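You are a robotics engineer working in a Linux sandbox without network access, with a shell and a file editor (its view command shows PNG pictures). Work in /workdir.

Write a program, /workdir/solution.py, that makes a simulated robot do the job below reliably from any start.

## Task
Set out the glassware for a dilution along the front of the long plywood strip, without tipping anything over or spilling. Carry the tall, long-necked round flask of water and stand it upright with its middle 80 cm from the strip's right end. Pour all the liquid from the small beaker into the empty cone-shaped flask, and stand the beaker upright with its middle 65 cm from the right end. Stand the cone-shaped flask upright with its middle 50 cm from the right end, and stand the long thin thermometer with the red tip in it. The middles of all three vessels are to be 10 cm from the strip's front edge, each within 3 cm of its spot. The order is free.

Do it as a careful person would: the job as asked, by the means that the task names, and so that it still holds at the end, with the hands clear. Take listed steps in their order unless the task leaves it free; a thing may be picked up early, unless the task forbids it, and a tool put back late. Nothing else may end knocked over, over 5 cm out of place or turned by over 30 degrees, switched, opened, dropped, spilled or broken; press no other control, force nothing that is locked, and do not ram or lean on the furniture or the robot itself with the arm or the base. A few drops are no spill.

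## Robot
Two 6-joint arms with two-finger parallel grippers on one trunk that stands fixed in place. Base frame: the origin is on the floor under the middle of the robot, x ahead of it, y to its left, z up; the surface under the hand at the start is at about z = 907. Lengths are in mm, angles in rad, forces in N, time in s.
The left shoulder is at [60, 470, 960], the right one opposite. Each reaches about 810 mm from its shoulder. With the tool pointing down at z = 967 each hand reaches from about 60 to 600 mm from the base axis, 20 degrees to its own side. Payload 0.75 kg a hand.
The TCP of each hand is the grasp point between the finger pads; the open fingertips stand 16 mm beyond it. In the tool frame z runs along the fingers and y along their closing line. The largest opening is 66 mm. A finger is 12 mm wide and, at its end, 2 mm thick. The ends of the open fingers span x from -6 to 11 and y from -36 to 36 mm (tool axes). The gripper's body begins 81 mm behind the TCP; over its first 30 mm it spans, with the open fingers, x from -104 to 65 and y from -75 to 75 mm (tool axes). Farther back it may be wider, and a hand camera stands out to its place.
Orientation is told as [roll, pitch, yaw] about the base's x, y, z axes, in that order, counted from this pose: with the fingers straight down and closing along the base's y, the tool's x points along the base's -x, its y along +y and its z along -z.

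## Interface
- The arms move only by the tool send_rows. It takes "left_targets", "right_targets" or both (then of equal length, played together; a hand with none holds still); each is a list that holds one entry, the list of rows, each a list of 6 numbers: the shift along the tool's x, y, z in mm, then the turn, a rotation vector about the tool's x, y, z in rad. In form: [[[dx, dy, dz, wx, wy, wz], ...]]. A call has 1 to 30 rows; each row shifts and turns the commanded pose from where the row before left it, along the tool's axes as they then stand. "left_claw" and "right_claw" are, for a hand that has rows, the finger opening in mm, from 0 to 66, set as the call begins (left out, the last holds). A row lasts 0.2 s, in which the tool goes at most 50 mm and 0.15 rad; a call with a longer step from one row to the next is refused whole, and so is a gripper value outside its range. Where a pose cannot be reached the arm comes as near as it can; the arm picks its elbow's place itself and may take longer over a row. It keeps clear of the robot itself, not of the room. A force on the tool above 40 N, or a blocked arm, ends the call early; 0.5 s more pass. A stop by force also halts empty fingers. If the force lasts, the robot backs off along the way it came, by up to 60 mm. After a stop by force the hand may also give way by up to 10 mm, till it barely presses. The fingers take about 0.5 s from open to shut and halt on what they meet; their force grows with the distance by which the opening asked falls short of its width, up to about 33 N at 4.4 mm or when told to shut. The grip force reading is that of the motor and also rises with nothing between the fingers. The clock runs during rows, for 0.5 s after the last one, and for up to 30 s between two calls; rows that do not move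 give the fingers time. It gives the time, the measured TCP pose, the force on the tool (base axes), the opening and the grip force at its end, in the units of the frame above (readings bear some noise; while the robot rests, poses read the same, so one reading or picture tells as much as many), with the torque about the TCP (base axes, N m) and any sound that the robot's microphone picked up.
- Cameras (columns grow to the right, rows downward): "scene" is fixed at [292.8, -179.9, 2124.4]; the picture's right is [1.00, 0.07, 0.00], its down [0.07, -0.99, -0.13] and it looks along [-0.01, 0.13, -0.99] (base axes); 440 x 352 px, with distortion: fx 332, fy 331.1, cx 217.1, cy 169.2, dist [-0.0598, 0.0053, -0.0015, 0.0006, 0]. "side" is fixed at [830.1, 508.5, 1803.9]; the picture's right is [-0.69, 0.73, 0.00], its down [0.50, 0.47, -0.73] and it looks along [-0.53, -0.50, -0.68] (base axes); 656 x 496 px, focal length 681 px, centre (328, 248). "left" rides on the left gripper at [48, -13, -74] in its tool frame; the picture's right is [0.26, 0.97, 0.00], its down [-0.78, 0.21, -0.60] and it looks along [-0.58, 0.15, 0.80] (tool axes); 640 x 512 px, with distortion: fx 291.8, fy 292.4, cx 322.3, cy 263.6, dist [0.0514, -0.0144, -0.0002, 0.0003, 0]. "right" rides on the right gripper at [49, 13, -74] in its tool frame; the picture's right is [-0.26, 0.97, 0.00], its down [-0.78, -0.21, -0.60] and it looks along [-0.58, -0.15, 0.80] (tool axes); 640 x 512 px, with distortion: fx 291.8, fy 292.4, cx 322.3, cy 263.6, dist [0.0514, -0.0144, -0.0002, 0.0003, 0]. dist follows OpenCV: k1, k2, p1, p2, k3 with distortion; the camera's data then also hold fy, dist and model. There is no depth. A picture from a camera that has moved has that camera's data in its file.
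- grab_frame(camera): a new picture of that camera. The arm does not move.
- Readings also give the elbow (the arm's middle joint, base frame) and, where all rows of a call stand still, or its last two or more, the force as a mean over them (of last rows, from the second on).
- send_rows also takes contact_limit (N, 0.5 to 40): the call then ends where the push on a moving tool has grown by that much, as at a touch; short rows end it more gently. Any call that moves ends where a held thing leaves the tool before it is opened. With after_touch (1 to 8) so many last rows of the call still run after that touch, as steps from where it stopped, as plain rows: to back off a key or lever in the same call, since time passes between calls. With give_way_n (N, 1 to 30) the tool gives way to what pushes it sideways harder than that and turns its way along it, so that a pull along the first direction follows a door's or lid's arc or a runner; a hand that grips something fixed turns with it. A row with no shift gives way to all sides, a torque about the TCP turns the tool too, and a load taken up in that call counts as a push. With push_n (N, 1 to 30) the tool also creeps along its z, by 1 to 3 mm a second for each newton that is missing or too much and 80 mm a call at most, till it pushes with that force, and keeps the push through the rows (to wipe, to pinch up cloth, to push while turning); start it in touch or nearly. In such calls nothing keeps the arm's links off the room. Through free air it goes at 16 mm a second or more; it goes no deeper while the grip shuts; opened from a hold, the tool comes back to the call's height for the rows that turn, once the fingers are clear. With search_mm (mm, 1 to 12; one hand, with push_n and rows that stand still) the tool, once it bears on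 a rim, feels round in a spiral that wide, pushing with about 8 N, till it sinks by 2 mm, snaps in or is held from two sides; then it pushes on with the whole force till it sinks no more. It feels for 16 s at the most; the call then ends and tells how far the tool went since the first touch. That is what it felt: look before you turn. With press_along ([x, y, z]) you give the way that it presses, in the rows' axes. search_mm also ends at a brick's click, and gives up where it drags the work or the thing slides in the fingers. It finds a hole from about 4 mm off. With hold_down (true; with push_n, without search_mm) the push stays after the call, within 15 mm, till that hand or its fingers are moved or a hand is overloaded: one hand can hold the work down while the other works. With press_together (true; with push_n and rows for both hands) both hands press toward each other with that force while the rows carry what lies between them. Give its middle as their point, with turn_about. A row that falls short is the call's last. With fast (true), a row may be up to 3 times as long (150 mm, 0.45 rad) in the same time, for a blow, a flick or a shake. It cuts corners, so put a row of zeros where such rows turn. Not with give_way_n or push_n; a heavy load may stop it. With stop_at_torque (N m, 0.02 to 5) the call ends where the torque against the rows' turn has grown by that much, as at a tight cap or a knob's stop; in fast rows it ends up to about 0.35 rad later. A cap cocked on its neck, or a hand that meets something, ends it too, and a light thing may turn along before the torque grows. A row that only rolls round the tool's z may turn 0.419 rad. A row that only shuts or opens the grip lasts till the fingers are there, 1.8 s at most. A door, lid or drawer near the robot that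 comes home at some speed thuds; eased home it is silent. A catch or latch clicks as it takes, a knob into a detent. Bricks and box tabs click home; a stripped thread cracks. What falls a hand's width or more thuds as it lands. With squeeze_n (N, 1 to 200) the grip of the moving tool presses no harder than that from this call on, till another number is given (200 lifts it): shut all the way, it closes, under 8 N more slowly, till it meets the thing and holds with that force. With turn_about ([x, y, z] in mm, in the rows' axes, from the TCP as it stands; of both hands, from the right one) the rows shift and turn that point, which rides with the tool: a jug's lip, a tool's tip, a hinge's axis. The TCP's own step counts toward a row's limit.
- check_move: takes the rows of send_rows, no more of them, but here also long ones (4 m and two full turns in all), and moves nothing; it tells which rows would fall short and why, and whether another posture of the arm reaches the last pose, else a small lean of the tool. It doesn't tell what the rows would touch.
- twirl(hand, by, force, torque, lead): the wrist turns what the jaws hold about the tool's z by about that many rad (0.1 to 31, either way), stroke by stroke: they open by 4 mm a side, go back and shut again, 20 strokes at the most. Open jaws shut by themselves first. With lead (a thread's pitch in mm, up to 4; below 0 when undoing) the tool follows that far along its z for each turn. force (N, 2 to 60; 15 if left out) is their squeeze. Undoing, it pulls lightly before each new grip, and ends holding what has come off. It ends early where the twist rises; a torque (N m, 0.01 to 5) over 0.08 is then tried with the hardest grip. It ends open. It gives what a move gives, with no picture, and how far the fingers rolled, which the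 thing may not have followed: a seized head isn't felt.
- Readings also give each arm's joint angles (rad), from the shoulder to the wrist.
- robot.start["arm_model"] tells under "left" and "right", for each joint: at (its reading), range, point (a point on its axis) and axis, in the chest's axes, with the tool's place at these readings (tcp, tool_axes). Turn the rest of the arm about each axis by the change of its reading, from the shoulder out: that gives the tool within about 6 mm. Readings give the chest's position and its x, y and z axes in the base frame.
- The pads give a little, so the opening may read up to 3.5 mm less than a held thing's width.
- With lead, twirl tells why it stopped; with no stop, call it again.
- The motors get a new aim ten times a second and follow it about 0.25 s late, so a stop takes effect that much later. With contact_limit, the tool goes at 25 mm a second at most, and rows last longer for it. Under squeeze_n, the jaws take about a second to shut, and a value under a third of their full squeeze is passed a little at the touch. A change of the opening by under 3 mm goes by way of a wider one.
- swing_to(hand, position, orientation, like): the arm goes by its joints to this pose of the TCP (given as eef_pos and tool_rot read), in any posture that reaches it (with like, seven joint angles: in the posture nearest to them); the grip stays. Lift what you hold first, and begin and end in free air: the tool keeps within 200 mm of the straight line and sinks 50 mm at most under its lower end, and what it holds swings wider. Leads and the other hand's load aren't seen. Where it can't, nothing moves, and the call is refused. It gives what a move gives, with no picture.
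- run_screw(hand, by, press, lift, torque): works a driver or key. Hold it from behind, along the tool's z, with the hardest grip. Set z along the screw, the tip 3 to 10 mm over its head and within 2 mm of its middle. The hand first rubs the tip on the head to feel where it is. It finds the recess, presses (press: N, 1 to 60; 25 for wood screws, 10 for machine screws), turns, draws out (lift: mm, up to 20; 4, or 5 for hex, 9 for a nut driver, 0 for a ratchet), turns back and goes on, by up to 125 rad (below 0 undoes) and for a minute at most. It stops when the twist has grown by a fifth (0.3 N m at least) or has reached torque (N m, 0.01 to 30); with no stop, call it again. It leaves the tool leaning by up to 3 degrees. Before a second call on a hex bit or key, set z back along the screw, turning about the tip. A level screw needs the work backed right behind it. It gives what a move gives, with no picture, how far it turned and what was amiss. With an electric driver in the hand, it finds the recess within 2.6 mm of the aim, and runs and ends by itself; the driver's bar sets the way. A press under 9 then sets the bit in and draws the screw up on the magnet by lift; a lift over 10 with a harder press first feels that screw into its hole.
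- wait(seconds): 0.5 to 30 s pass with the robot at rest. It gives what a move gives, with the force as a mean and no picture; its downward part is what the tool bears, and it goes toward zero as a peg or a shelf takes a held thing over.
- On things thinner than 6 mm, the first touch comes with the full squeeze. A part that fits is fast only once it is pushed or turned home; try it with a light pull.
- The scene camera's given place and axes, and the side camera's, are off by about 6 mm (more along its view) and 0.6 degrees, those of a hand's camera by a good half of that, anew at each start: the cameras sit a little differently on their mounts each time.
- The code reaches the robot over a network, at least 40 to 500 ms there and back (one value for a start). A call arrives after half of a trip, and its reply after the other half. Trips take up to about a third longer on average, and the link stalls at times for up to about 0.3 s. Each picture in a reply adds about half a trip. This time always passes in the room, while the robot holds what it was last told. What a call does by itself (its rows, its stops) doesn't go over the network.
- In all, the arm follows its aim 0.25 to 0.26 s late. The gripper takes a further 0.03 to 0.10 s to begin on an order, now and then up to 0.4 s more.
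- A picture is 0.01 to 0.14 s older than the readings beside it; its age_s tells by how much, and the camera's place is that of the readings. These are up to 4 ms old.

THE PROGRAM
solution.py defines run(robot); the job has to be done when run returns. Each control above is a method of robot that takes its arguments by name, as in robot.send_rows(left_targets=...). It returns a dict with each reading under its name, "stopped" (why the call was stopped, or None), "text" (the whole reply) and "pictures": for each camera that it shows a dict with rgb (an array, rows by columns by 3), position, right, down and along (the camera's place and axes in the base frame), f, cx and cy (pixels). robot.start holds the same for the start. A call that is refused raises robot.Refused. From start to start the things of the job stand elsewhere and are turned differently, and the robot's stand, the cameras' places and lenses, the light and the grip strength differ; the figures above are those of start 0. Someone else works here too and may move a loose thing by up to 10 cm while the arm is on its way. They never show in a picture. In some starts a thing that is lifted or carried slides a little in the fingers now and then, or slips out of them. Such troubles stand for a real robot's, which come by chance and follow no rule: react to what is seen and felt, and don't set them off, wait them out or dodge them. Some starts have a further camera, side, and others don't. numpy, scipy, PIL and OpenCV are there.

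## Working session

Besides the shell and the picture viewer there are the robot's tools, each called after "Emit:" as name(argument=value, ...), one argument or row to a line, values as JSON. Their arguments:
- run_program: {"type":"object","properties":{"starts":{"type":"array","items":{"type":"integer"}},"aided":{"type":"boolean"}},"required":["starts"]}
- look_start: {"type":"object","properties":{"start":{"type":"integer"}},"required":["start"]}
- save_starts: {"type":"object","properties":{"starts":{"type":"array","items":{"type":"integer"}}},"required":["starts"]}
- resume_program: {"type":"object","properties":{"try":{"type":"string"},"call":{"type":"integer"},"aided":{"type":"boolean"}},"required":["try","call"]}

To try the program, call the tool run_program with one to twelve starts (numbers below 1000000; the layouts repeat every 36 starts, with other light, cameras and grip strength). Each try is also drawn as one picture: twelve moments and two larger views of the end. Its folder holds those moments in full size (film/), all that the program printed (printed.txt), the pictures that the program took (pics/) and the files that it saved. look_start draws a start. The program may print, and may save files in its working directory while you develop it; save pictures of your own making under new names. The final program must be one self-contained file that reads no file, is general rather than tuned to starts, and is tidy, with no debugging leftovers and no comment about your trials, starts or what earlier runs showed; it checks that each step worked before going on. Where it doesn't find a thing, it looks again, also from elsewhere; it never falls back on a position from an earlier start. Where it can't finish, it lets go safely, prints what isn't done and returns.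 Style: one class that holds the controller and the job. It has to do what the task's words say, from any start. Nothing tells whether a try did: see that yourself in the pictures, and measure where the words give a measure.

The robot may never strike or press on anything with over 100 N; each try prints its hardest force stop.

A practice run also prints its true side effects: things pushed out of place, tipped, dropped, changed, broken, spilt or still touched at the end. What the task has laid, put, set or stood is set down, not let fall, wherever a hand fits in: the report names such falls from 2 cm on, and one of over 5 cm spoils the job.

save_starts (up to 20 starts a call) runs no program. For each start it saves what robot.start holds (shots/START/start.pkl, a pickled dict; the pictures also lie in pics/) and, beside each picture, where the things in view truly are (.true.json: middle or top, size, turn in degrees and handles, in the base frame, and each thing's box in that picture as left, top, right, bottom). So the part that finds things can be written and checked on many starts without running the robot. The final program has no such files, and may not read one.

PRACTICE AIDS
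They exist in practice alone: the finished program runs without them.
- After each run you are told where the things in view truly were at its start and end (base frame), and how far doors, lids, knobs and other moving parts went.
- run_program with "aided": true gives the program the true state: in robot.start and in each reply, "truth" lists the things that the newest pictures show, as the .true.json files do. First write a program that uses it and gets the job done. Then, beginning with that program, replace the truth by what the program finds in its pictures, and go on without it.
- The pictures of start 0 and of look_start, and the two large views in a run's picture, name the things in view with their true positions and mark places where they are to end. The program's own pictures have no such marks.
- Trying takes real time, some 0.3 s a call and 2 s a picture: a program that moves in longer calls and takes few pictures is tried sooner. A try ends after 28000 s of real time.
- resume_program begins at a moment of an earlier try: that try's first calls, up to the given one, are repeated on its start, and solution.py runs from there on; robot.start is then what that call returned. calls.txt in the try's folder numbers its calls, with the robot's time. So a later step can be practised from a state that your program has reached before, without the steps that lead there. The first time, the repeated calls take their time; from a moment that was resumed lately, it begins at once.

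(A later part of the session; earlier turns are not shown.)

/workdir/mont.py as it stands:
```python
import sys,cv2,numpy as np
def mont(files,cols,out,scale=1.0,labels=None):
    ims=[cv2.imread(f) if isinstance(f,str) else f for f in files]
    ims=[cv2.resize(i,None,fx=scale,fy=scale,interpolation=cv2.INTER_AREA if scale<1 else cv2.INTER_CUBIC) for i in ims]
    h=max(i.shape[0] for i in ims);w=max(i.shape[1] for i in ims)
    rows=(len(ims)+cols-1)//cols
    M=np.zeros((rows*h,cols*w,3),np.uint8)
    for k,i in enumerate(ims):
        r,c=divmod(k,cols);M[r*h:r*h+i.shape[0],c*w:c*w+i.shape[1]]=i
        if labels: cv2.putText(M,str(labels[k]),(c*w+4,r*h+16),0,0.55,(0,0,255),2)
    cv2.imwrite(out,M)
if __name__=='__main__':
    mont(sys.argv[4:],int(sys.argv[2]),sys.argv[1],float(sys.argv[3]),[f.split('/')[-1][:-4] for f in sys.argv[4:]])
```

View /workdir/tmp/m1.png

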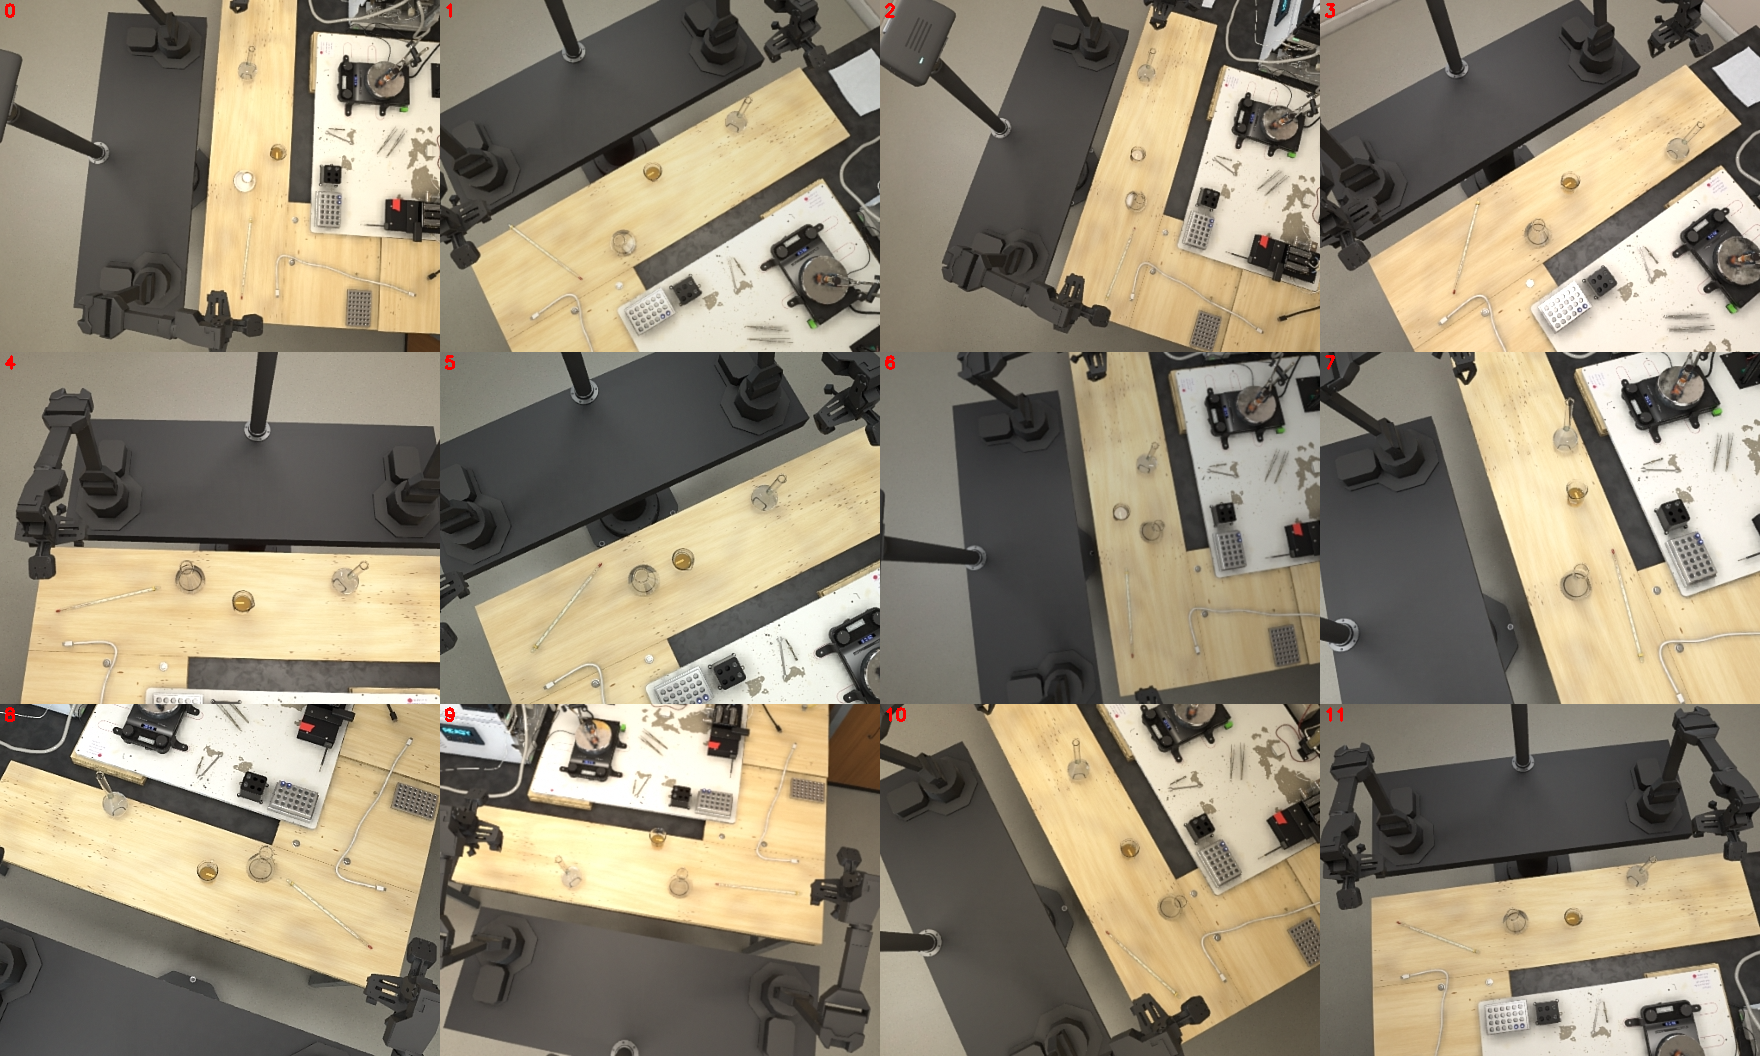

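View /workdir/tmp/m2.png

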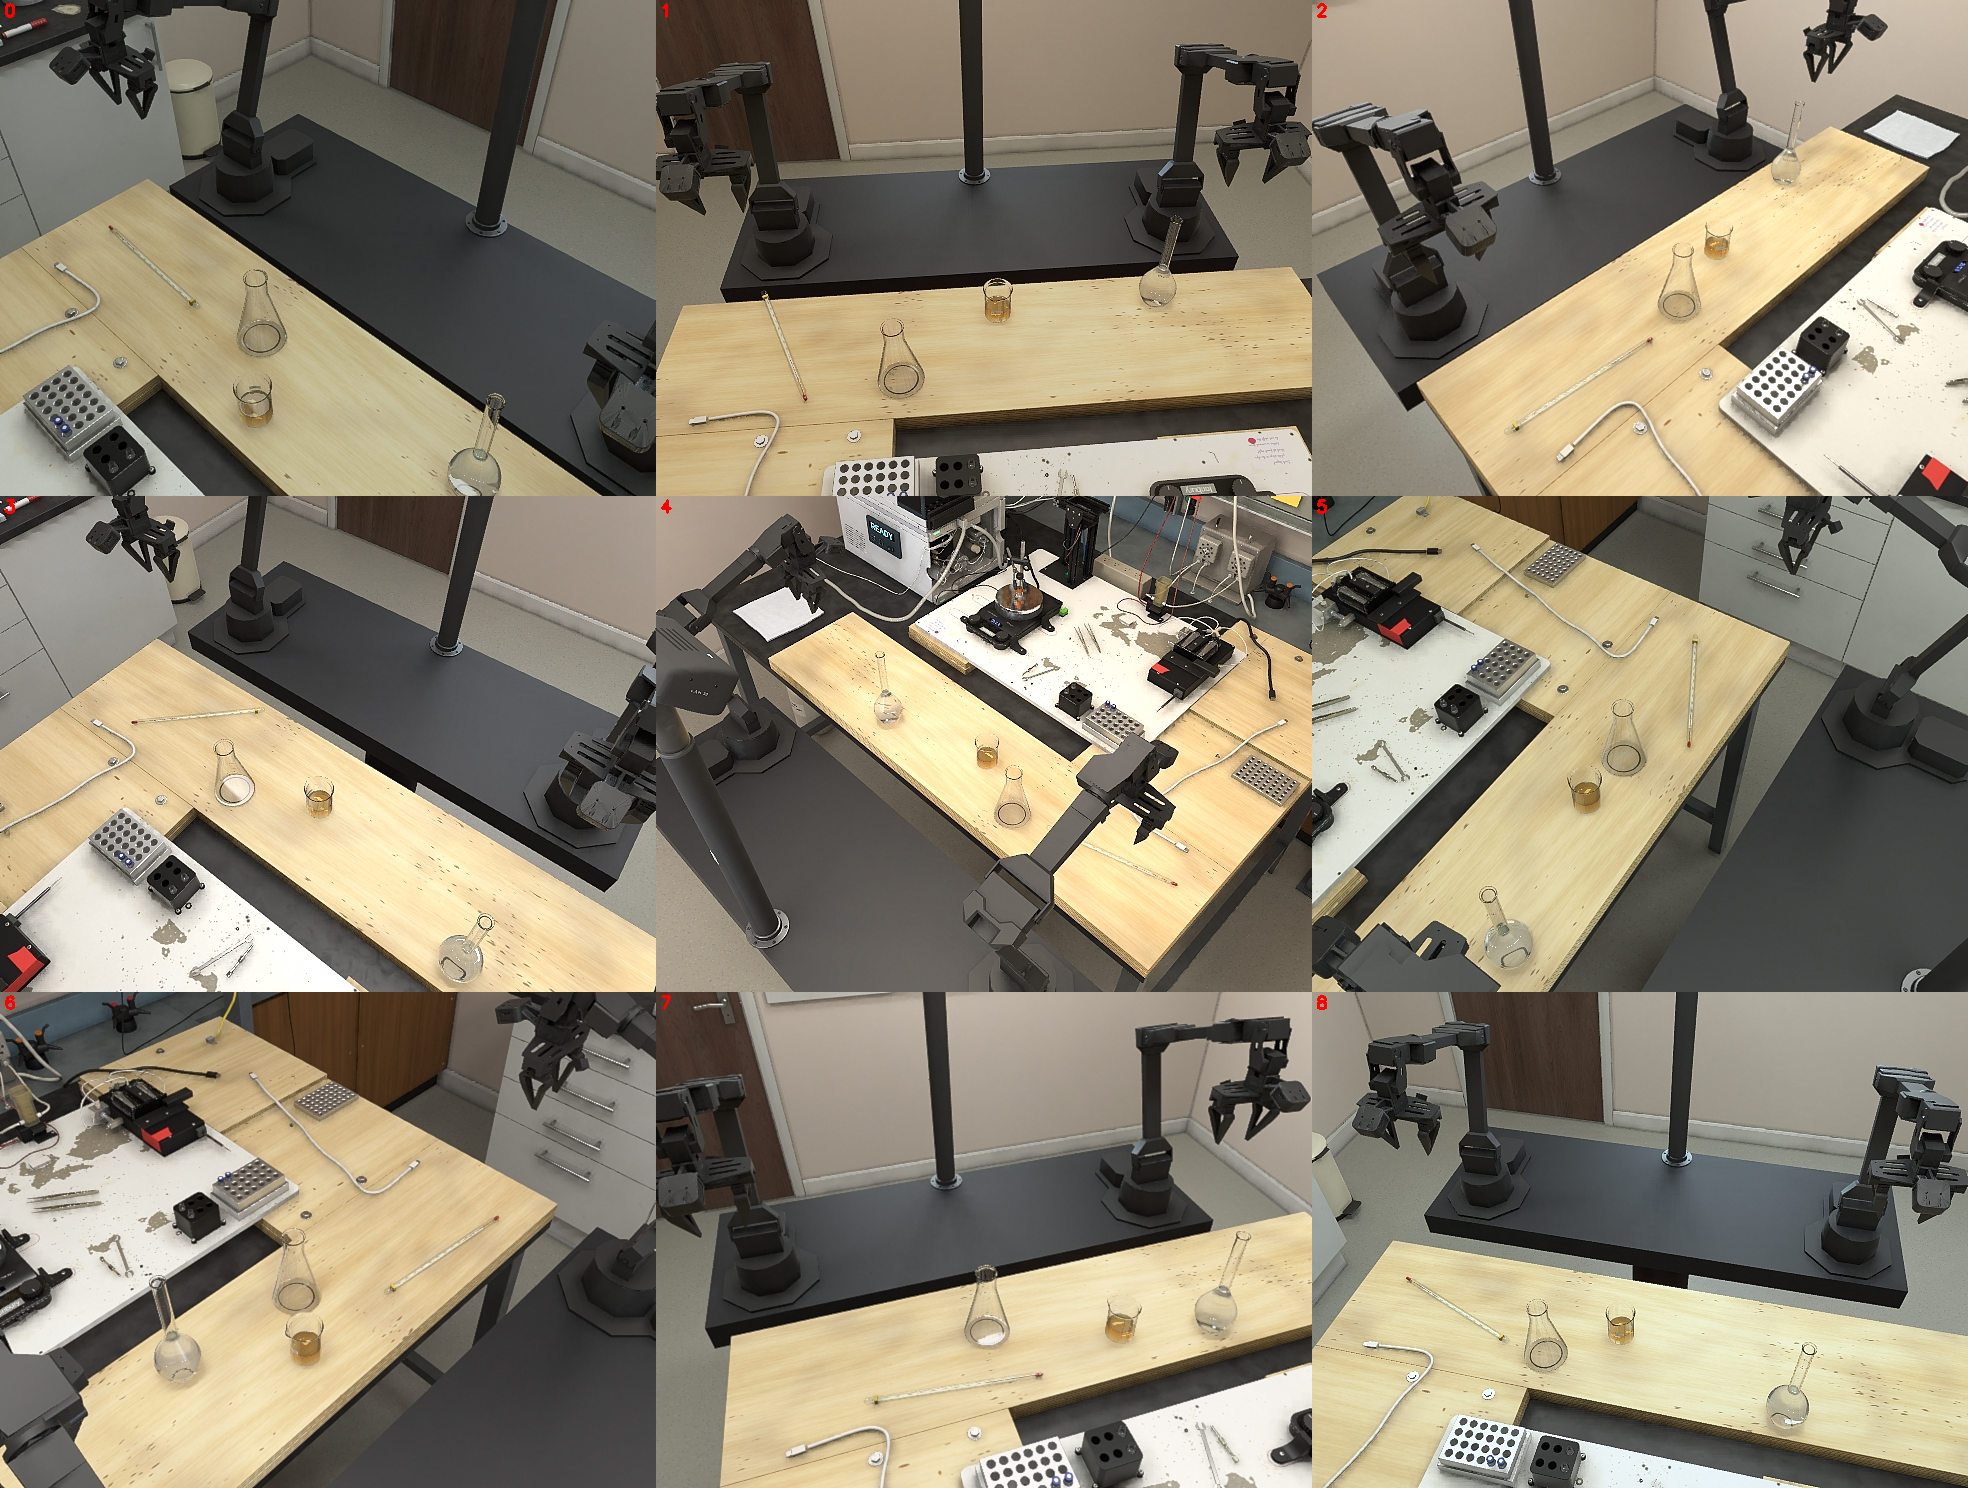

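View /workdir/tmp/m3.png

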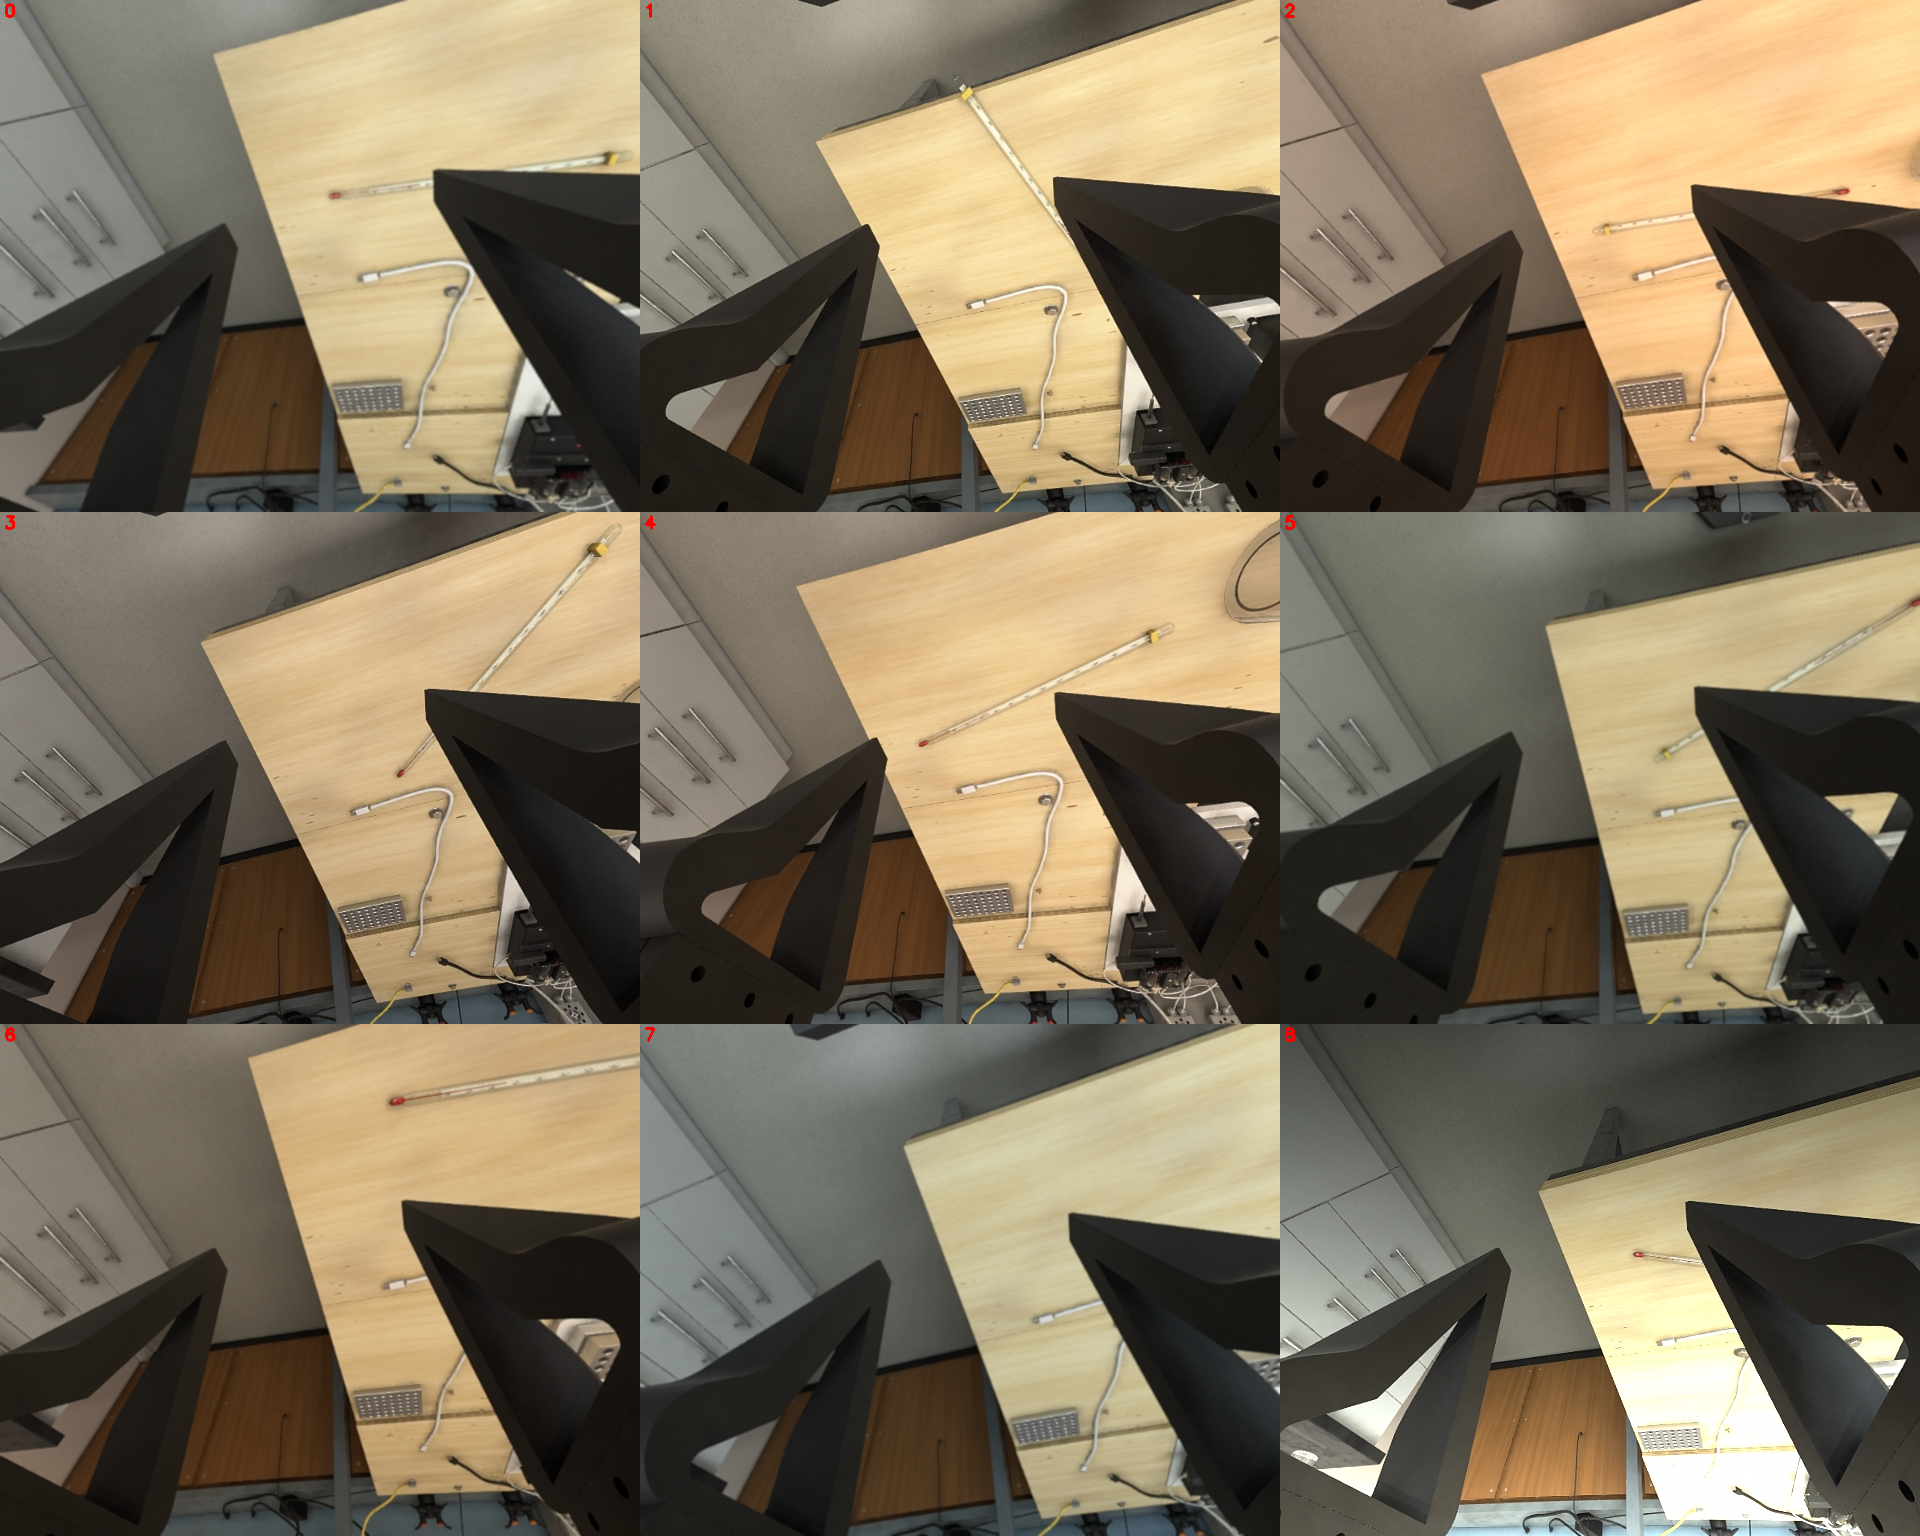

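```bash
cd /workdir; python3 -c "
import pickle,numpy as np,cv2,scipy
print(cv2.__version__,np.__version__,scipy.__version__)
for i in range(0,40,2):
    s=pickle.load(open(f'shots/{i}/start.pkl','rb'))
    print(i,end=' ')
    for c in ('scene','right','side'):
        p=s['pictures'][c]; print(c,p['rgb'].shape[:2],p['f'],p.get('model'),p.get('dist'),end=' | ')
    print()
"; pip list 2>/dev/null; which gcc g++
```

```text
4.12.0 2.3.5 1.16.1
0 scene (352, 440) 332.0 radial [-0.0598  0.0053 -0.0015  0.0006  0.    ] | right (512, 640) 291.8 radial [ 0.0514 -0.0144 -0.0002  0.0003  0.    ] | side (496, 656) 681.4 None None | 
2 scene (352, 440) 318.8 radial [-0.0598  0.0053 -0.0015  0.0006  0.    ] | right (512, 640) 291.8 radial [ 0.0514 -0.0144 -0.0002  0.0003  0.    ] | side (496, 656) 532.9 None None | 
4 scene (352, 440) 444.5 radial [-0.0598  0.0053 -0.0015  0.0006  0.    ] | right (512, 640) 291.8 radial [ 0.0514 -0.0144 -0.0002  0.0003  0.    ] | side (496, 656) 681.4 None None | 
6 scene (352, 440) 338.5 radial [-0.0598  0.0053 -0.0015  0.0006  0.    ] | right (512, 640) 291.8 radial [ 0.0514 -0.0144 -0.0002  0.0003  0.    ] | side (496, 656) 681.4 None None | 
8 scene (352, 440) 441.0 radial [-0.0598  0.0053 -0.0015  0.0006  0.    ] | right (512, 640) 291.8 radial [ 0.0514 -0.0144 -0.0002  0.0003  0.    ] | side (496, 656) 565.0 None None | 
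10 scene (352, 440) 392.8 radial [-0.0598  0.0053 -0.0015  0.0006  0.    ] | right (512, 640) 291.8 radial [ 0.0514 -0.0144 -0.0002  0.0003  0.    ] | side (496, 656) 578.1 None None | 
12 scene (352, 440) 448.1 radial [-0.0598  0.0053 -0.0015  0.0006  0.    ] | right (512, 640) 291.8 radial [ 0.0514 -0.0144 -0.0002  0.0003  0.    ] | side (496, 656) 681.4 None None | 
14 scene (352, 440) 393.5 radial [-0.0598  0.0053 -0.0015  0.0006  0.    ] | right (512, 640) 291.8 radial [ 0.0514 -0.0144 -0.0002  0.0003  0.    ] | side (496, 656) 681.4 None None | 
16 scene (352, 440) 303.8 radial [-0.0598  0.0053 -0.0015  0.0006  0.    ] | right (512, 640) 291.8 radial [ 0.0514 -0.0144 -0.0002  0.0003  0.    ] | side (496, 656) 681.4 None None | 
18 scene (352, 440) 357.8 radial [-0.0598  0.0053 -0.0015  0.0006  0.    ] | right (512, 640) 291.8 radial [ 0.0514 -0.0144 -0.0002  0.0003  0.    ] | side (496, 656) 681.4 None None | 
20 scene (352, 440) 357.8 radial [-0.0598  0.0053 -0.0015  0.0006  0.    ] | right (512, 640) 291.8 radial [ 0.0514 -0.0144 -0.0002  0.0003  0.    ] | side (496, 656) 681.4 None None | 
22 scene (352, 440) 458.3 radial [-0.0598  0.0053 -0.0015  0.0006  0.    ] | right (512, 640) 291.8 radial [ 0.0514 -0.0144 -0.0002  0.0003  0.    ] | side (496, 656) 512.9 None None | 
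24 scene (352, 440) 326.5 radial [-0.0598  0.0053 -0.0015  0.0006  0.    ] | right (512, 640) 291.8 radial [ 0.0514 -0.0144 -0.0002  0.0003  0.    ] | side (496, 656) 490.1 None None | 
26 scene (352, 440) 453.0 radial [-0.0598  0.0053 -0.0015  0.0006  0.    ] | right (512, 640) 291.8 radial [ 0.0514 -0.0144 -0.0002  0.0003  0.    ] | side (496, 656) 681.4 None None | 
28 scene (352, 440) 362.3 radial [-0.0598  0.0053 -0.0015  0.0006  0.    ] | right (512, 640) 291.8 radial [ 0.0514 -0.0144 -0.0002  0.0003  0.    ] | side (496, 656) 678.4 None None | 
30 scene (352, 440) 376.2 radial [-0.0598  0.0053 -0.0015  0.0006  0.    ] | right (512, 640) 291.8 radial [ 0.0514 -0.0144 -0.0002  0.0003  0.    ] | side (496, 656) 681.4 None None | 
32 scene (352, 440) 335.6 radial [-0.0598  0.0053 -0.0015  0.0006  0.    ] | right (512, 640) 291.8 radial [ 0.0514 -0.0144 -0.0002  0.0003  0.    ] | side (496, 656) 681.4 None None | 
34 scene (352, 440) 362.4 radial [-0.0598  0.0053 -0.0015  0.0006  0.    ] | right (512, 640) 291.8 radial [ 0.0514 -0.0144 -0.0002  0.0003  0.    ] | side (496, 656) 592.4 None None | 
36 scene (352, 440) 344.2 radial [-0.0598  0.0053 -0.0015  0.0006  0.    ] | right (512, 640) 291.8 radial [ 0.0514 -0.0144 -0.0002  0.0003  0.    ] | side (496, 656) 554.2 None None | 
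38 scene (352, 440) 378.1 radial [-0.0598  0.0053 -0.0015  0.0006  0.    ] | right (512, 640) 291.8 radial [ 0.0514 -0.0144 -0.0002  0.0003  0.    ] | side (496, 656) 618.9 None None | which: no gcc in (/usr/local/sbin:/usr/local/bin:/usr/sbin:/usr/bin:/sbin:/bin)
which: no g++ in (/usr/local/sbin:/usr/local/bin:/usr/sbin:/usr/bin:/sbin:/bin)
```

```bash
cd /workdir; cat > lib.py <<'E'
import numpy as np,cv2,pickle,json
from scipy.spatial.transform import Rotation as Rot
def camR(p): 
    R=np.array([p['right'],p['down'],p['along']],float).T
    u,_,vt=np.linalg.svd(R); return u@vt
def proj(p,P,R=None,c=None):
    R=camR(p) if R is None else R; c=np.array(p['position']) if c is None else c
    q=(np.asarray(P,float)-c)@R
    x=q[...,0]/q[...,2];y=q[...,1]/q[...,2]
    k1,k2,p1,p2,k3=p.get('dist',np.zeros(5))
    r2=x*x+y*y;s=1+r2*(k1+r2*(k2+r2*k3))
    u=p['f']*(x*s+2*p1*x*y+p2*(r2+2*x*x))+p['cx'];v=p.get('fy',p['f'])*(y*s+p1*(r2+2*y*y)+2*p2*x*y)+p['cy']
    bad=(q[...,2]<1)|(r2>3)
    return np.stack([np.where(bad,-1e4,u),np.where(bad,-1e4,v)],-1)
def rect(p,x0,x1,y0,y1,res=1.0,z=907,R=None,c=None):
    # picture rows: x from far to near, columns: y from left to right
    xs=np.arange(x1,x0,-res);ys=np.arange(y1,y0,-res)
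    X,Y=np.meshgrid(xs,ys,indexing='ij')
    uv=proj(p,np.stack([X,Y,np.full_like(X,z)],-1),R,c).astype(np.float32)
    return cv2.remap(p['rgb'],uv[...,0],uv[...,1],cv2.INTER_LINEAR)
def load(i):
    s=pickle.load(open(f'/workdir/shots/{i}/start.pkl','rb'))
    t={o['name']:o for o in json.load(open(f'/workdir/shots/{i}/pics/000_scene.true.json'))['things']}
    return s,t
def save(f,rgb): cv2.imwrite(f,np.ascontiguousarray(rgb[...,::-1]) if rgb.ndim==3 else rgb)
E
python3 -c "
from lib import *
for cam in ('scene','side'):
    A=[]
    for i in range(40):
        s,t=load(i);cx,cy,_=t['plywood front strip']['top']
        a=rect(s['pictures'][cam],cx-200,cx+400,cy-750,cy+750).astype(np.float32);a[a.sum(2)==0]=np.nan
        A.append(a.astype(np.float16))
    M=np.zeros(A[0].shape,np.uint8)
    for r in range(0,600,50):
        M[r:r+50]=np.nan_to_num(np.nanmedian(np.array([a[r:r+50] for a in A],np.float32),0))
    save(f'tmp/med_{cam}_raw.png',M)
    g=M[...,0].astype(float)
    col=g[:,600:1200].mean(1);d=np.diff(col);print('front',400-(np.argmin(d[450:])+450+.5))
    col=g[:,400:900].mean(1);d=np.diff(col);print('back',400-(np.argmax(d[230:320])+230+.5))
    row=g[330:480].mean(0);d=np.diff(row);print('right',750-(np.argmin(d[1300:])+1300+.5),'left',750-(np.argmax(d[:250])+.5))
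    for x in range(-200,400,100): cv2.putText(M,str(x),(0,400-x),0,.4,(255,0,0)); M[min(400-x,599),:30]=(255,0,0)
    for y in range(-700,750,100): cv2.putText(M,str(y),(750-y,595),0,.4,(255,0,0)); M[570:,750-y]=(255,0,0)
    save(f'tmp/med_{cam}.png',M)
" 2>&1 | grep -v -i warn
```

```text
front -133.5
back 163.5
right -635.5 left 632.5
front -137.5
back 164.5
right -640.5 left 643.5
```

View /workdir/tmp/med_scene.png

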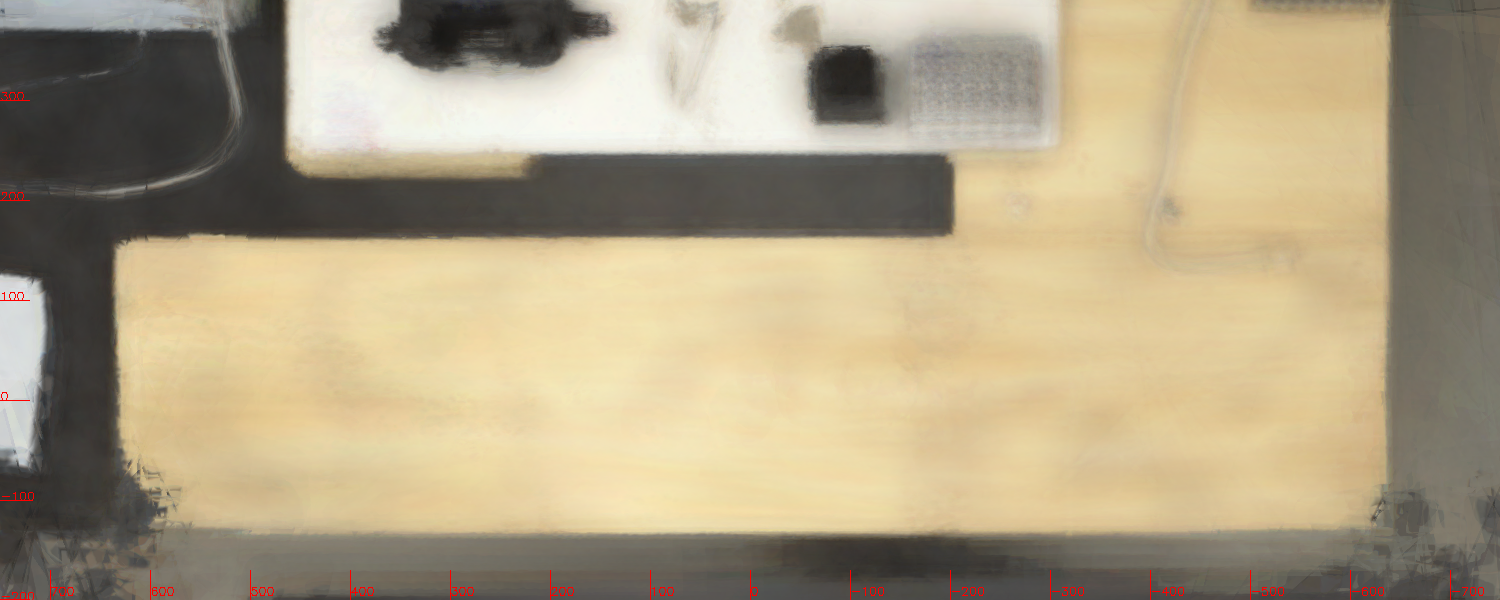

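```bash
cd /workdir; cat > solution.py <<'E'
import numpy as np,pickle,time,os
from scipy.spatial.transform import Rotation as Rot
R0=np.diag([-1.,1,-1])
def pose(r,h): return np.array(r[h+'_eef_pos']),Rot.from_euler('xyz',r[h+'_tool_rot']).as_matrix()@R0
def ori(yaw,dip,roll=0):
    return Rot.from_euler('z',yaw,degrees=True).as_matrix()@Rot.from_euler('y',dip-90,degrees=True).as_matrix()@R0@Rot.from_euler('z',roll,degrees=True).as_matrix()
def run(robot):
    print(os.getcwd(),[m for m in dir(robot) if m[0]!='_'])
    log=[robot.start]
    cmd={h:pose(robot.start,h) for h in('left','right')}
    def go(tg,step=25,**kw):
        n=1
        for h,(p,R) in tg.items():
            p0,Ra=cmd[h]
            n=max(n,int(np.ceil(np.linalg.norm(p-p0)/step)),int(np.ceil(np.linalg.norm(Rot.from_matrix(Ra.T@R).as_rotvec())/0.12)))
        a={}
        for h,(p,R) in tg.items():
            p0,Ra=cmd[h];w=Rot.from_matrix(Ra.T@R).as_rotvec()/n;rows=[];Rc=Ra
            for i in range(n):
                rows.append([*map(float,Rc.T@(p-p0)/n),*map(float,w)]);Rc=Rc@Rot.from_rotvec(w).as_matrix()
            a[h+'_targets']=[rows];cmd[h]=(np.array(p,float),R)
        t=time.time();r=robot.send_rows(**a,**kw);log.append(r)
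        print('n',n,'real %.1f'%(time.time()-t),'t',r['t'],r['stopped'],list(r.get('pictures',{})))
        for h in tg:
            p,R=pose(r,h);print('   ',h,'err',(p-cmd[h][0]).round(1),np.degrees(Rot.from_matrix(R@cmd[h][1].T).as_rotvec()).round(1),'F',r[h+'_ft_force'],r[h+'_joint angles'])
        return r
    def snap(*cams):
        for c in cams:
            t=time.time();r=robot.grab_frame(camera=c);log.append(r);print('grab',c,'%.1f'%(time.time()-t),r.get('t'))
        return r
    A=np.array
    r=go({h:cmd[h] for h in cmd});print(r['text']);print(list(r))
    go({h:cmd[h] for h in cmd})
    r=snap('left');print(r['text']);print(list(r))
    def both(x,y,z,yaw,dip,roll=0): return {'left':(A([x,y,z],float),ori(-yaw,dip,-roll)),'right':(A([x,-y,z],float),ori(yaw,dip,roll))}
    for v in [(300,470,1250,0,90),(330,300,1250,30,90),(380,150,1200,45,80),(420,100,1200,45,70),(330,200,1200,60,50),(500,470,1200,0,80),(380,470,1050,0,90)]:
        go(both(*v));go(both(*v));snap('left','right')
    print(robot.check_move(left_targets=[[[0,0,-1000,0,0,0]]]))
    pickle.dump(log,open('log.pkl','wb'))
E
```

```text
(no output)
```

Emit:
run_program(
  starts=[0],
  aided=true,
)

```text
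start 0: the program ran to its end; ended at 36 s after 32 calls; force stops 0; side effects: none; picture: runs/003_start0/film.png
truly, at the start (base frame, mm): small beaker middle [478.0, 29.0, 944.0], turned -59.0 degrees; conical flask middle [371.0, -74.0, 979.0], turned 88.0 degrees; plywood front strip top [371.0, 65.0, 907.0], turned -90.0 degrees; measuring flask middle [354.0, 334.0, 1012.0], turned -52.0 degrees; lab thermometer middle [395.0, -349.0, 912.0], turned 87.0 degrees; white data connector middle [514.0, -468.0, 910.0], turned -85.0 degrees; paper label middle [651.0, 455.0, 921.0], turned -90.0 degrees
truly, at the end (base frame, mm): small beaker middle [478.0, 29.0, 944.0], turned -59.0 degrees; conical flask middle [371.0, -74.0, 979.0], turned 88.0 degrees; plywood front strip top [371.0, 65.0, 907.0], turned -90.0 degrees; measuring flask middle [354.0, 334.0, 1012.0], turned -52.0 degrees; lab thermometer middle [395.0, -349.0, 912.0], turned 87.0 degrees; white data connector middle [514.0, -468.0, 910.0], turned -85.0 degrees; paper label middle [651.0, 455.0, 921.0], turned -90.0 degrees; white data cable middle [700.0, -385.0, 913.0]; lab wipe cloth middle [403.0, 898.0, 872.0], its own corners [[303.0, 1002.0, 872.0], [297.0, 804.0, 872.0], [496.0, 798.0, 874.0], [502.0, 995.0, 873.0]], 100% lying open; heat knob middle [724.0, 376.0, 950.0], turned to 0.0 degrees (shut 0.0, open 270.0)
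truly, parts that move: hotplate power switch turns from -12 (shut) to 12 (open) degrees: 12 at the start, 12 to 12 on the way, 12 at the end; stir knob turns from 0 (shut) to 270 (open) degrees: 0 at the start, 0 to 0 on the way, 0 at the end; heat knob turns from 0 (shut) to 270 (open) degrees: 0 at the start, 0 to 0 on the way, 0 at the end; vial drawer of the chromatograph slides from 0 (shut) to 110 (open) mm: 0 at the start, 0 to 0 on the way, 0 at the end; chromatograph power switch turns from -12 (shut) to 12 (open) degrees: 12 at the start, 12 to 12 on the way, 12 at the end; purge key slides from 0 (shut) to 2 (open) mm: -0 at the start, -0 to -0 on the way, -0 at the end; run key slides from 0 (shut) to 2 (open) mm: -0 at the start, -0 to -0 on the way, -0 at the end
 -0.202, 0.0, 1.88, 0.009, 1.475, -0.042]
    right err [-31.4 -53.8 -13.2] [ 0.6  0.5 -8.7] F [13.9, -2.3, 6.7] [-0.19, -0.206, 0.0, 1.876, 0.01, 1.482, -0.04]
n 1 real 1.4 t 34.0 None []
    left err [-31.4  54.3 -16.6] [-0.3  0.6  8.6] F [14.4, 2.6, 4.9] [-0.19, -0.202, 0.0, 1.883, 0.005, 1.473, -0.042]
    right err [-32.3 -53.5 -13.6] [ 0.6  0.5 -8.7] F [13.6, -1.8, 5.4] [-0.19, -0.208, 0.0, 1.878, 0.01, 1.482, -0.04]
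grab left 2.1 None
grab right 1.7 None
{'stopped': None, 'text': 'left hand would fall short: row 1 (row 1: joint 5 at its end (1 is at the shoulder); short by 799.0 mm and 0.0 rad; no clear posture reaches the last pose from here)', 'left hand would fall short': 'row 1 (row 1: joint 5 at its end (1 is at the shoulder); short by 799.0 mm and 0.0 rad; no clear posture reaches the last pose from here)', 'truth': [{'name': 'small beaker', 'centre': [478.0, 29.0, 944.0], 'size': [57.0, 56.0, 73.0], 'yaw': -59.0, 'tilt': 0, 'foot_top_z': [907.0, 980.0]}, {'name': 'conical flask', 'centre': [371.0, -74.0, 979.0], 'size': [84.0, 84.0, 145.0], 'yaw': 88.0, 'tilt': 0, 'foot_top_z': [907.0, 1052.0]}, {'name': 'plywood front strip', 'top': [371.0, 65.0, 907.0], 'size': [1240.0, 252.0], 'yaw': -90.0}, {'name': 'measuring flask', 'centre': [354.0, 334.0, 1012.0], 'size': [71.0, 71.0, 210.0], 'yaw': -52.0, 'tilt': 0, 'foot_top_z': [907.0, 1117.0]}, {'name': 'lab thermometer', 'centre': [395.0, -349.0, 912.0], 'size': [300.0, 11.0, 11.0], 'yaw': 87.0, 'tilt': 0, 'foot_top_z': [907.0, 918.0]}, {'name': 'white data connector', 'centre': [514.0, -468.0, 910.0], 'size': [28.0, 12.0, 7.0], 'yaw': -85.0, 'tilt': 0, 'foot_top_z': [907.0, 914.0]}, {'name': 'paper label', 'centre': [651.0, 455.0, 921.0], 'size': [64.0, 58.0, 0.0], 'yaw': -90.0, 'tilt': 0, 'foot_top_z': [920.0, 921.0]}, {'name': 'white data cable', 'centre': [700.0, -385.0, 913.0], 'corners': [[975.0, -434.0, 922.0], [975.0, -434.0, 922.0], [514.0, -340.0, 910.0], [512.0, -450.0, 910.0]], 'top_z': 924.0}, {'name': 'lab wipe cloth', 'centre': [403.0, 898.0, 872.0], 'corners': [[502.0, 995.0, 873.0], [303.0, 1002.0, 872.0], [297.0, 804.0, 872.0], [496.0, 798.0, 874.0]], 'top_z': 874.0, 'own_corners': [[303.0, 1002.0, 872.0], [297.0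, 804.0, 872.0], [496.0, 798.0, 874.0], [502.0, 995.0, 873.0]], 'lies_open': 1.0}, {'name': 'heat knob', 'centre': [724.0, 376.0, 950.0], 'moves': 'turns', 'axis': [0.0, 0.0, -1.0], 'pivot': [724.0, 376.0, 946.0], 'now': 0.0, 'shut_open': [0.0, 270.0]}], 'pictures': {}}
```

```bash
cd /workdir; ls runs/003_start0 runs/003_start0/pics; cut -c1-260 runs/003_start0/printed.txt | head -120
```

```text
runs/003_start0:
calls.txt
film
film.png
log.pkl
pics
printed.txt
solution.py

runs/003_start0/pics:
000_left.json
000_left.png
000_right.json
000_right.png
000_scene.json
000_scene.png
000_side.json
000_side.png
003_left.json
003_left.png
007_left.json
007_left.png
008_right.json
008_right.png
011_left.json
011_left.png
013_right.json
013_right.png
016_left.json
016_left.png
017_right.json
017_right.png
021_left.json
021_left.png
022_right.json
022_right.png
026_left.json
026_left.png
027_right.json
027_right.png
031_left.json
031_left.png
032_right.json
032_right.png
036_left.json
036_left.png
037_right.json
037_right.png
/workdir/runs/003_start0 ['Refused', 'start']
n 1 real 1.5 t 0.9 None []
    left err [0. 0. 0.] [ 0.   0.1 -0. ] F [-0.4, 0.0, -2.4] [-0.002, -0.337, 0.0, 1.585, 0.0, 1.901, -0.003]
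    right err [0. 0. 0.] [0. 0. 0.] F [-0.7, 0.1, -1.6] [0.0, -0.337, 0.0, 1.585, 0.002, 1.901, 0.002]
t: 0.9
left_eef_pos: [300.1, 470.4, 1158.0]
left_tool_rot: [0.0, 0.007, -0.002]
left_ft_force: [-0.4, 0.0, -2.4]
left_mean force: [-0.87, 0.16, -1.84]
left_moment: [-0.04, -0.23, -0.02]
left_grip_width: 65.7
left_gripper_force: 0.1
left_joint angles: [-0.002, -0.337, 0.0, 1.585, 0.0, 1.901, -0.003]
left_elbow: [19.3, 470.2, 1266.9]
right_eef_pos: [300.6, -469.6, 1158.1]
right_tool_rot: [0.002, 0.007, -0.003]
right_ft_force: [-0.7, 0.1, -1.6]
right_mean force: [-0.75, 0.2, -1.61]
right_moment: [-0.05, -0.27, -0.02]
right_grip_width: 65.9
right_gripper_force: 0.1
right_joint angles: [0.0, -0.337, 0.0, 1.585, 0.002, 1.901, 0.002]
right_elbow: [15.4, -472.0, 1266.4]
left joints allow a turn about the tool's z of: [2.967, -2.967]
right joints allow a turn about the tool's z of: [2.967, -2.967]
chest position: [-0.0, -0.1, 960.1]
chest axes: [[1.0, 0.0, 0.0], [0.0, 1.0, 0.0], [0.0, 0.0, 1.0]]
['stopped', 'text', 't', 'left_eef_pos', 'left_tool_rot', 'left_ft_force', 'left_mean force', 'left_moment', 'left_grip_width', 'left_gripper_force', 'left_joint angles', 'left_elbow', 'right_eef_pos', 'right_tool_rot', 'right_ft_force', 'right_mean force', 'r
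n 1 real 1.5 t 2.1 None []
    left err [0. 0. 0.] [ 0.   0.1 -0. ] F [-1.2, 0.4, -1.1] [-0.002, -0.337, 0.0, 1.585, 0.0, 1.901, -0.003]
    right err [-0.1  0.   0.1] [0. 0. 0.] F [0.2, -0.6, -1.4] [0.0, -0.337, 0.0, 1.585, 0.002, 1.901, 0.002]
grab left 1.9 None
taken
['stopped', 'text', 'taken', 'truth', 'pictures']
n 4 real 2.7 t 4.3 None []
    left err [-1.8  0.3 -8.9] [-0.  -0.1 -0.1] F [-11.0, -0.2, -18.1] [0.0, -0.215, 0.0, 1.164, -0.002, 2.192, -0.003]
    right err [ -1.9   0.1 -10. ] [ 0.1 -0.  -0.2] F [-10.7, -0.5, -18.4] [-0.002, -0.216, 0.0, 1.168, 0.003, 2.192, 0.002]
n 1 real 1.5 t 5.5 None []
    left err [-1.8  0.4 -8.6] [-0.  -0.1 -0.1] F [-10.9, -0.3, -18.1] [0.0, -0.213, 0.0, 1.159, -0.002, 2.194, -0.003]
    right err [-2.3  0.1 -9.1] [ 0.1 -0.  -0.1] F [-10.5, -0.9, -16.7] [0.0, -0.215, 0.0, 1.164, 0.003, 2.194, 0.002]
grab left 2.6 None
grab right 1.8 None
n 7 real 3.0 t 9.0 None []
    left err [-11.6  50.2 -10.6] [ 0.  -0.3  8.7] F [-13.1, 6.8, -17.5] [0.438, -0.061, 0.0, 1.005, -0.005, 2.192, 0.063]
    right err [-10.8 -49.2 -11. ] [-0.2 -0.4 -8.7] F [-12.3, -5.7, -18.8] [0.442, -0.058, 0.0, 1.002, -0.01, 2.192, 0.063]
n 1 real 1.3 t 10.1 None []
    left err [-11.5  50.  -10.4] [ 0.  -0.5  8.7] F [-11.6, 7.2, -16.3] [0.438, -0.061, 0.0, 1.005, -0.005, 2.192, 0.063]
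    right err [-10.5 -48.1 -10.6] [-0.2 -0.3 -8.6] F [-13.1, -5.2, -17.7] [0.442, -0.054, 0.0, 0.997, -0.007, 2.196, 0.063]
grab left 2.0 None
grab right 2.5 None
n 7 real 2.8 t 13.8 None []
    left err [ 12.2  59.4 -11.8] [ 0.6 -0.1  8.8] F [-16.3, 15.0, -18.8] [0.672, 0.232, 0.0, 0.827, -0.016, 1.913, 0.033]
    right err [ 10.8 -58.7 -12. ] [-0.4 -0.2 -9. ] F [-15.5, -13.1, -17.8] [0.675, 0.225, 0.0, 0.84, -0.014, 1.906, 0.038]
n 1 real 1.0 t 14.9 None []
    left err [ 12.3  59.2 -11.6] [ 0.5 -0.2  8.8] F [-15.0, 13.4, -15.6] [0.672, 0.232, 0.0, 0.827, -0.016, 1.913, 0.031]
    right err [ 11.6 -58.1 -12. ] [-0.3 -0.2 -8.7] F [-15.2, -13.5, -18.1] [0.675, 0.23, 0.0, 0.831, -0.014, 1.908, 0.035]
grab left 1.7 None
grab right 2.1 None
n 3 real 2.2 t 17.6 None []
    left err [ 19.6  66.  -13.1] [0.9 0.2 8.4] F [-17.4, 17.3, -18.8] [0.684, 0.377, 0.0, 0.637, -0.024, 1.791, 0.037]
    right err [ 18.5 -65.1 -12.4] [-0.6 -0.1 -8.5] F [-17.2, -14.4, -16.9] [0.688, 0.367, 0.0, 0.653, -0.026, 1.778, 0.038]
n 1 real 1.0 t 18.8 None []
    left err [ 19.5  65.6 -12.2] [0.7 0.1 8.4] F [-18.2, 16.1, -18.4] [0.686, 0.377, 0.0, 0.635, -0.024, 1.791, 0.037]
    right err [ 19.  -64.7 -12.1] [-0.5 -0.3 -8.5] F [-11.3, -10.1, -9.9] [0.688, 0.367, 0.0, 0.653, -0.026, 1.775, 0.038]
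grab left 2.1 None
grab right 2.1 None
n 6 real 2.3 t 22.1 None []
    left err [ 10.   46.3 -16.7] [1.1 0.3 8.4] F [9.1, -7.3, 11.3] [0.56, -0.367, 0.0, 1.677, 0.223, 1.19, -0.358]
    right err [  8.4 -46.6 -14.9] [-0.9  0.3 -8.5] F [9.5, 6.3, 11.0] [0.562, -0.374, 0.0, 1.677, 0.223, 1.19, -0.354]
n 1 real 1.7 t 23.2 None []
    left err [  9.7  46.9 -17.5] [0.9 0.4 8.4] F [10.5, -7.9, 10.9] [0.555, -0.372, 0.0, 1.684, 0.229, 1.187, -0.363]
    right err [  8.2 -47.4 -15.7] [-0.7  0.3 -8.5] F [8.7, 7.6, 10.0] [0.557, -0.375, 0.0, 1.682, 0.227, 1.189, -0.358]
grab left 1.8 None
grab right 1.8 None
n 13 real 5.2 t 27.9 None []
    left err [-36.9  69.9 -12. ] [-0.5 -0.2  8.1] F [-18.7, -4.3, -18.4] [-0.178, 0.164, 0.0, 0.929, 0.014, 1.873, -0.031]
    right err [-38.2 -70.8 -11.1] [ 0.4 -0.5 -8. ] F [-18.4, 4.6, -17.4] [-0.182, 0.159, 0.0, 0.932, 0.016, 1.871, -0.035]
n 1 real 1.9 t 29.0 None []
    left err [-36.3  70.5 -11.4] [-0.4 -0.2  8.2] F [-20.2, -4.2, -18.6] [-0.18, 0.168, 0.0, 0.92, 0.014, 1.876, -0.03]
    right err [-37.8 -71.7 -10.6] [ 0.4 -0.5 -8.1] F [-18.5, 4.3, -17.2] [-0.183, 0.161, 0.0, 0.927, 0.014, 1.873, -0.035]
grab left 1.8 None
grab right 1.7 None
n 8 real 2.8 t 32.8 None []
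    left err [-30.6  53.7 -16.1] [-0.6  0.5  8.6] F [15.6, 1.6, 6.3] [-0.19, -0.202, 0.0, 1.88, 0.009, 1.475, -0.042]
    right err [-31.4 -53.8 -13.2] [ 0.6  0.5 -8.7] F [13.9, -2.3, 6.7] [-0.19, -0.206, 0.0, 1.876, 0.01, 1.482, -0.04]
n 1 real 1.4 t 34.0 None []
    left err [-31.4  54.3 -16.6] [-0.3  0.6  8.6] F [14.4, 2.6, 4.9] [-0.19, -0.202, 0.0, 1.883, 0.005, 1.473, -0.042]
    right err [-32.3 -53.5 -13.6] [ 0.6  0.5 -8.7] F [13.6, -1.8, 5.4] [-0.19, -0.208, 0.0, 1.878, 0.01, 1.482, -0.04]
grab left 2.1 None
grab right 1.7 None
{'stopped': None, 'text': 'left hand would fall short: row 1 (row 1: joint 5 at its end (1 is at the shoulder); short by 799.0 mm and 0.0 rad; no clear posture reaches the last pose from here)', 'left hand would fall short': 'row 1 (row 1: joint 5 at its end (
```

```bash
cd /workdir; P=runs/003_start0/pics; python3 mont.py tmp/m1.png 3 1.0 $P/011_left.png $P/016_left.png $P/026_left.png $P/013_right.png $P/017_right.png $P/027_right.png
```

```text
(no output)
```

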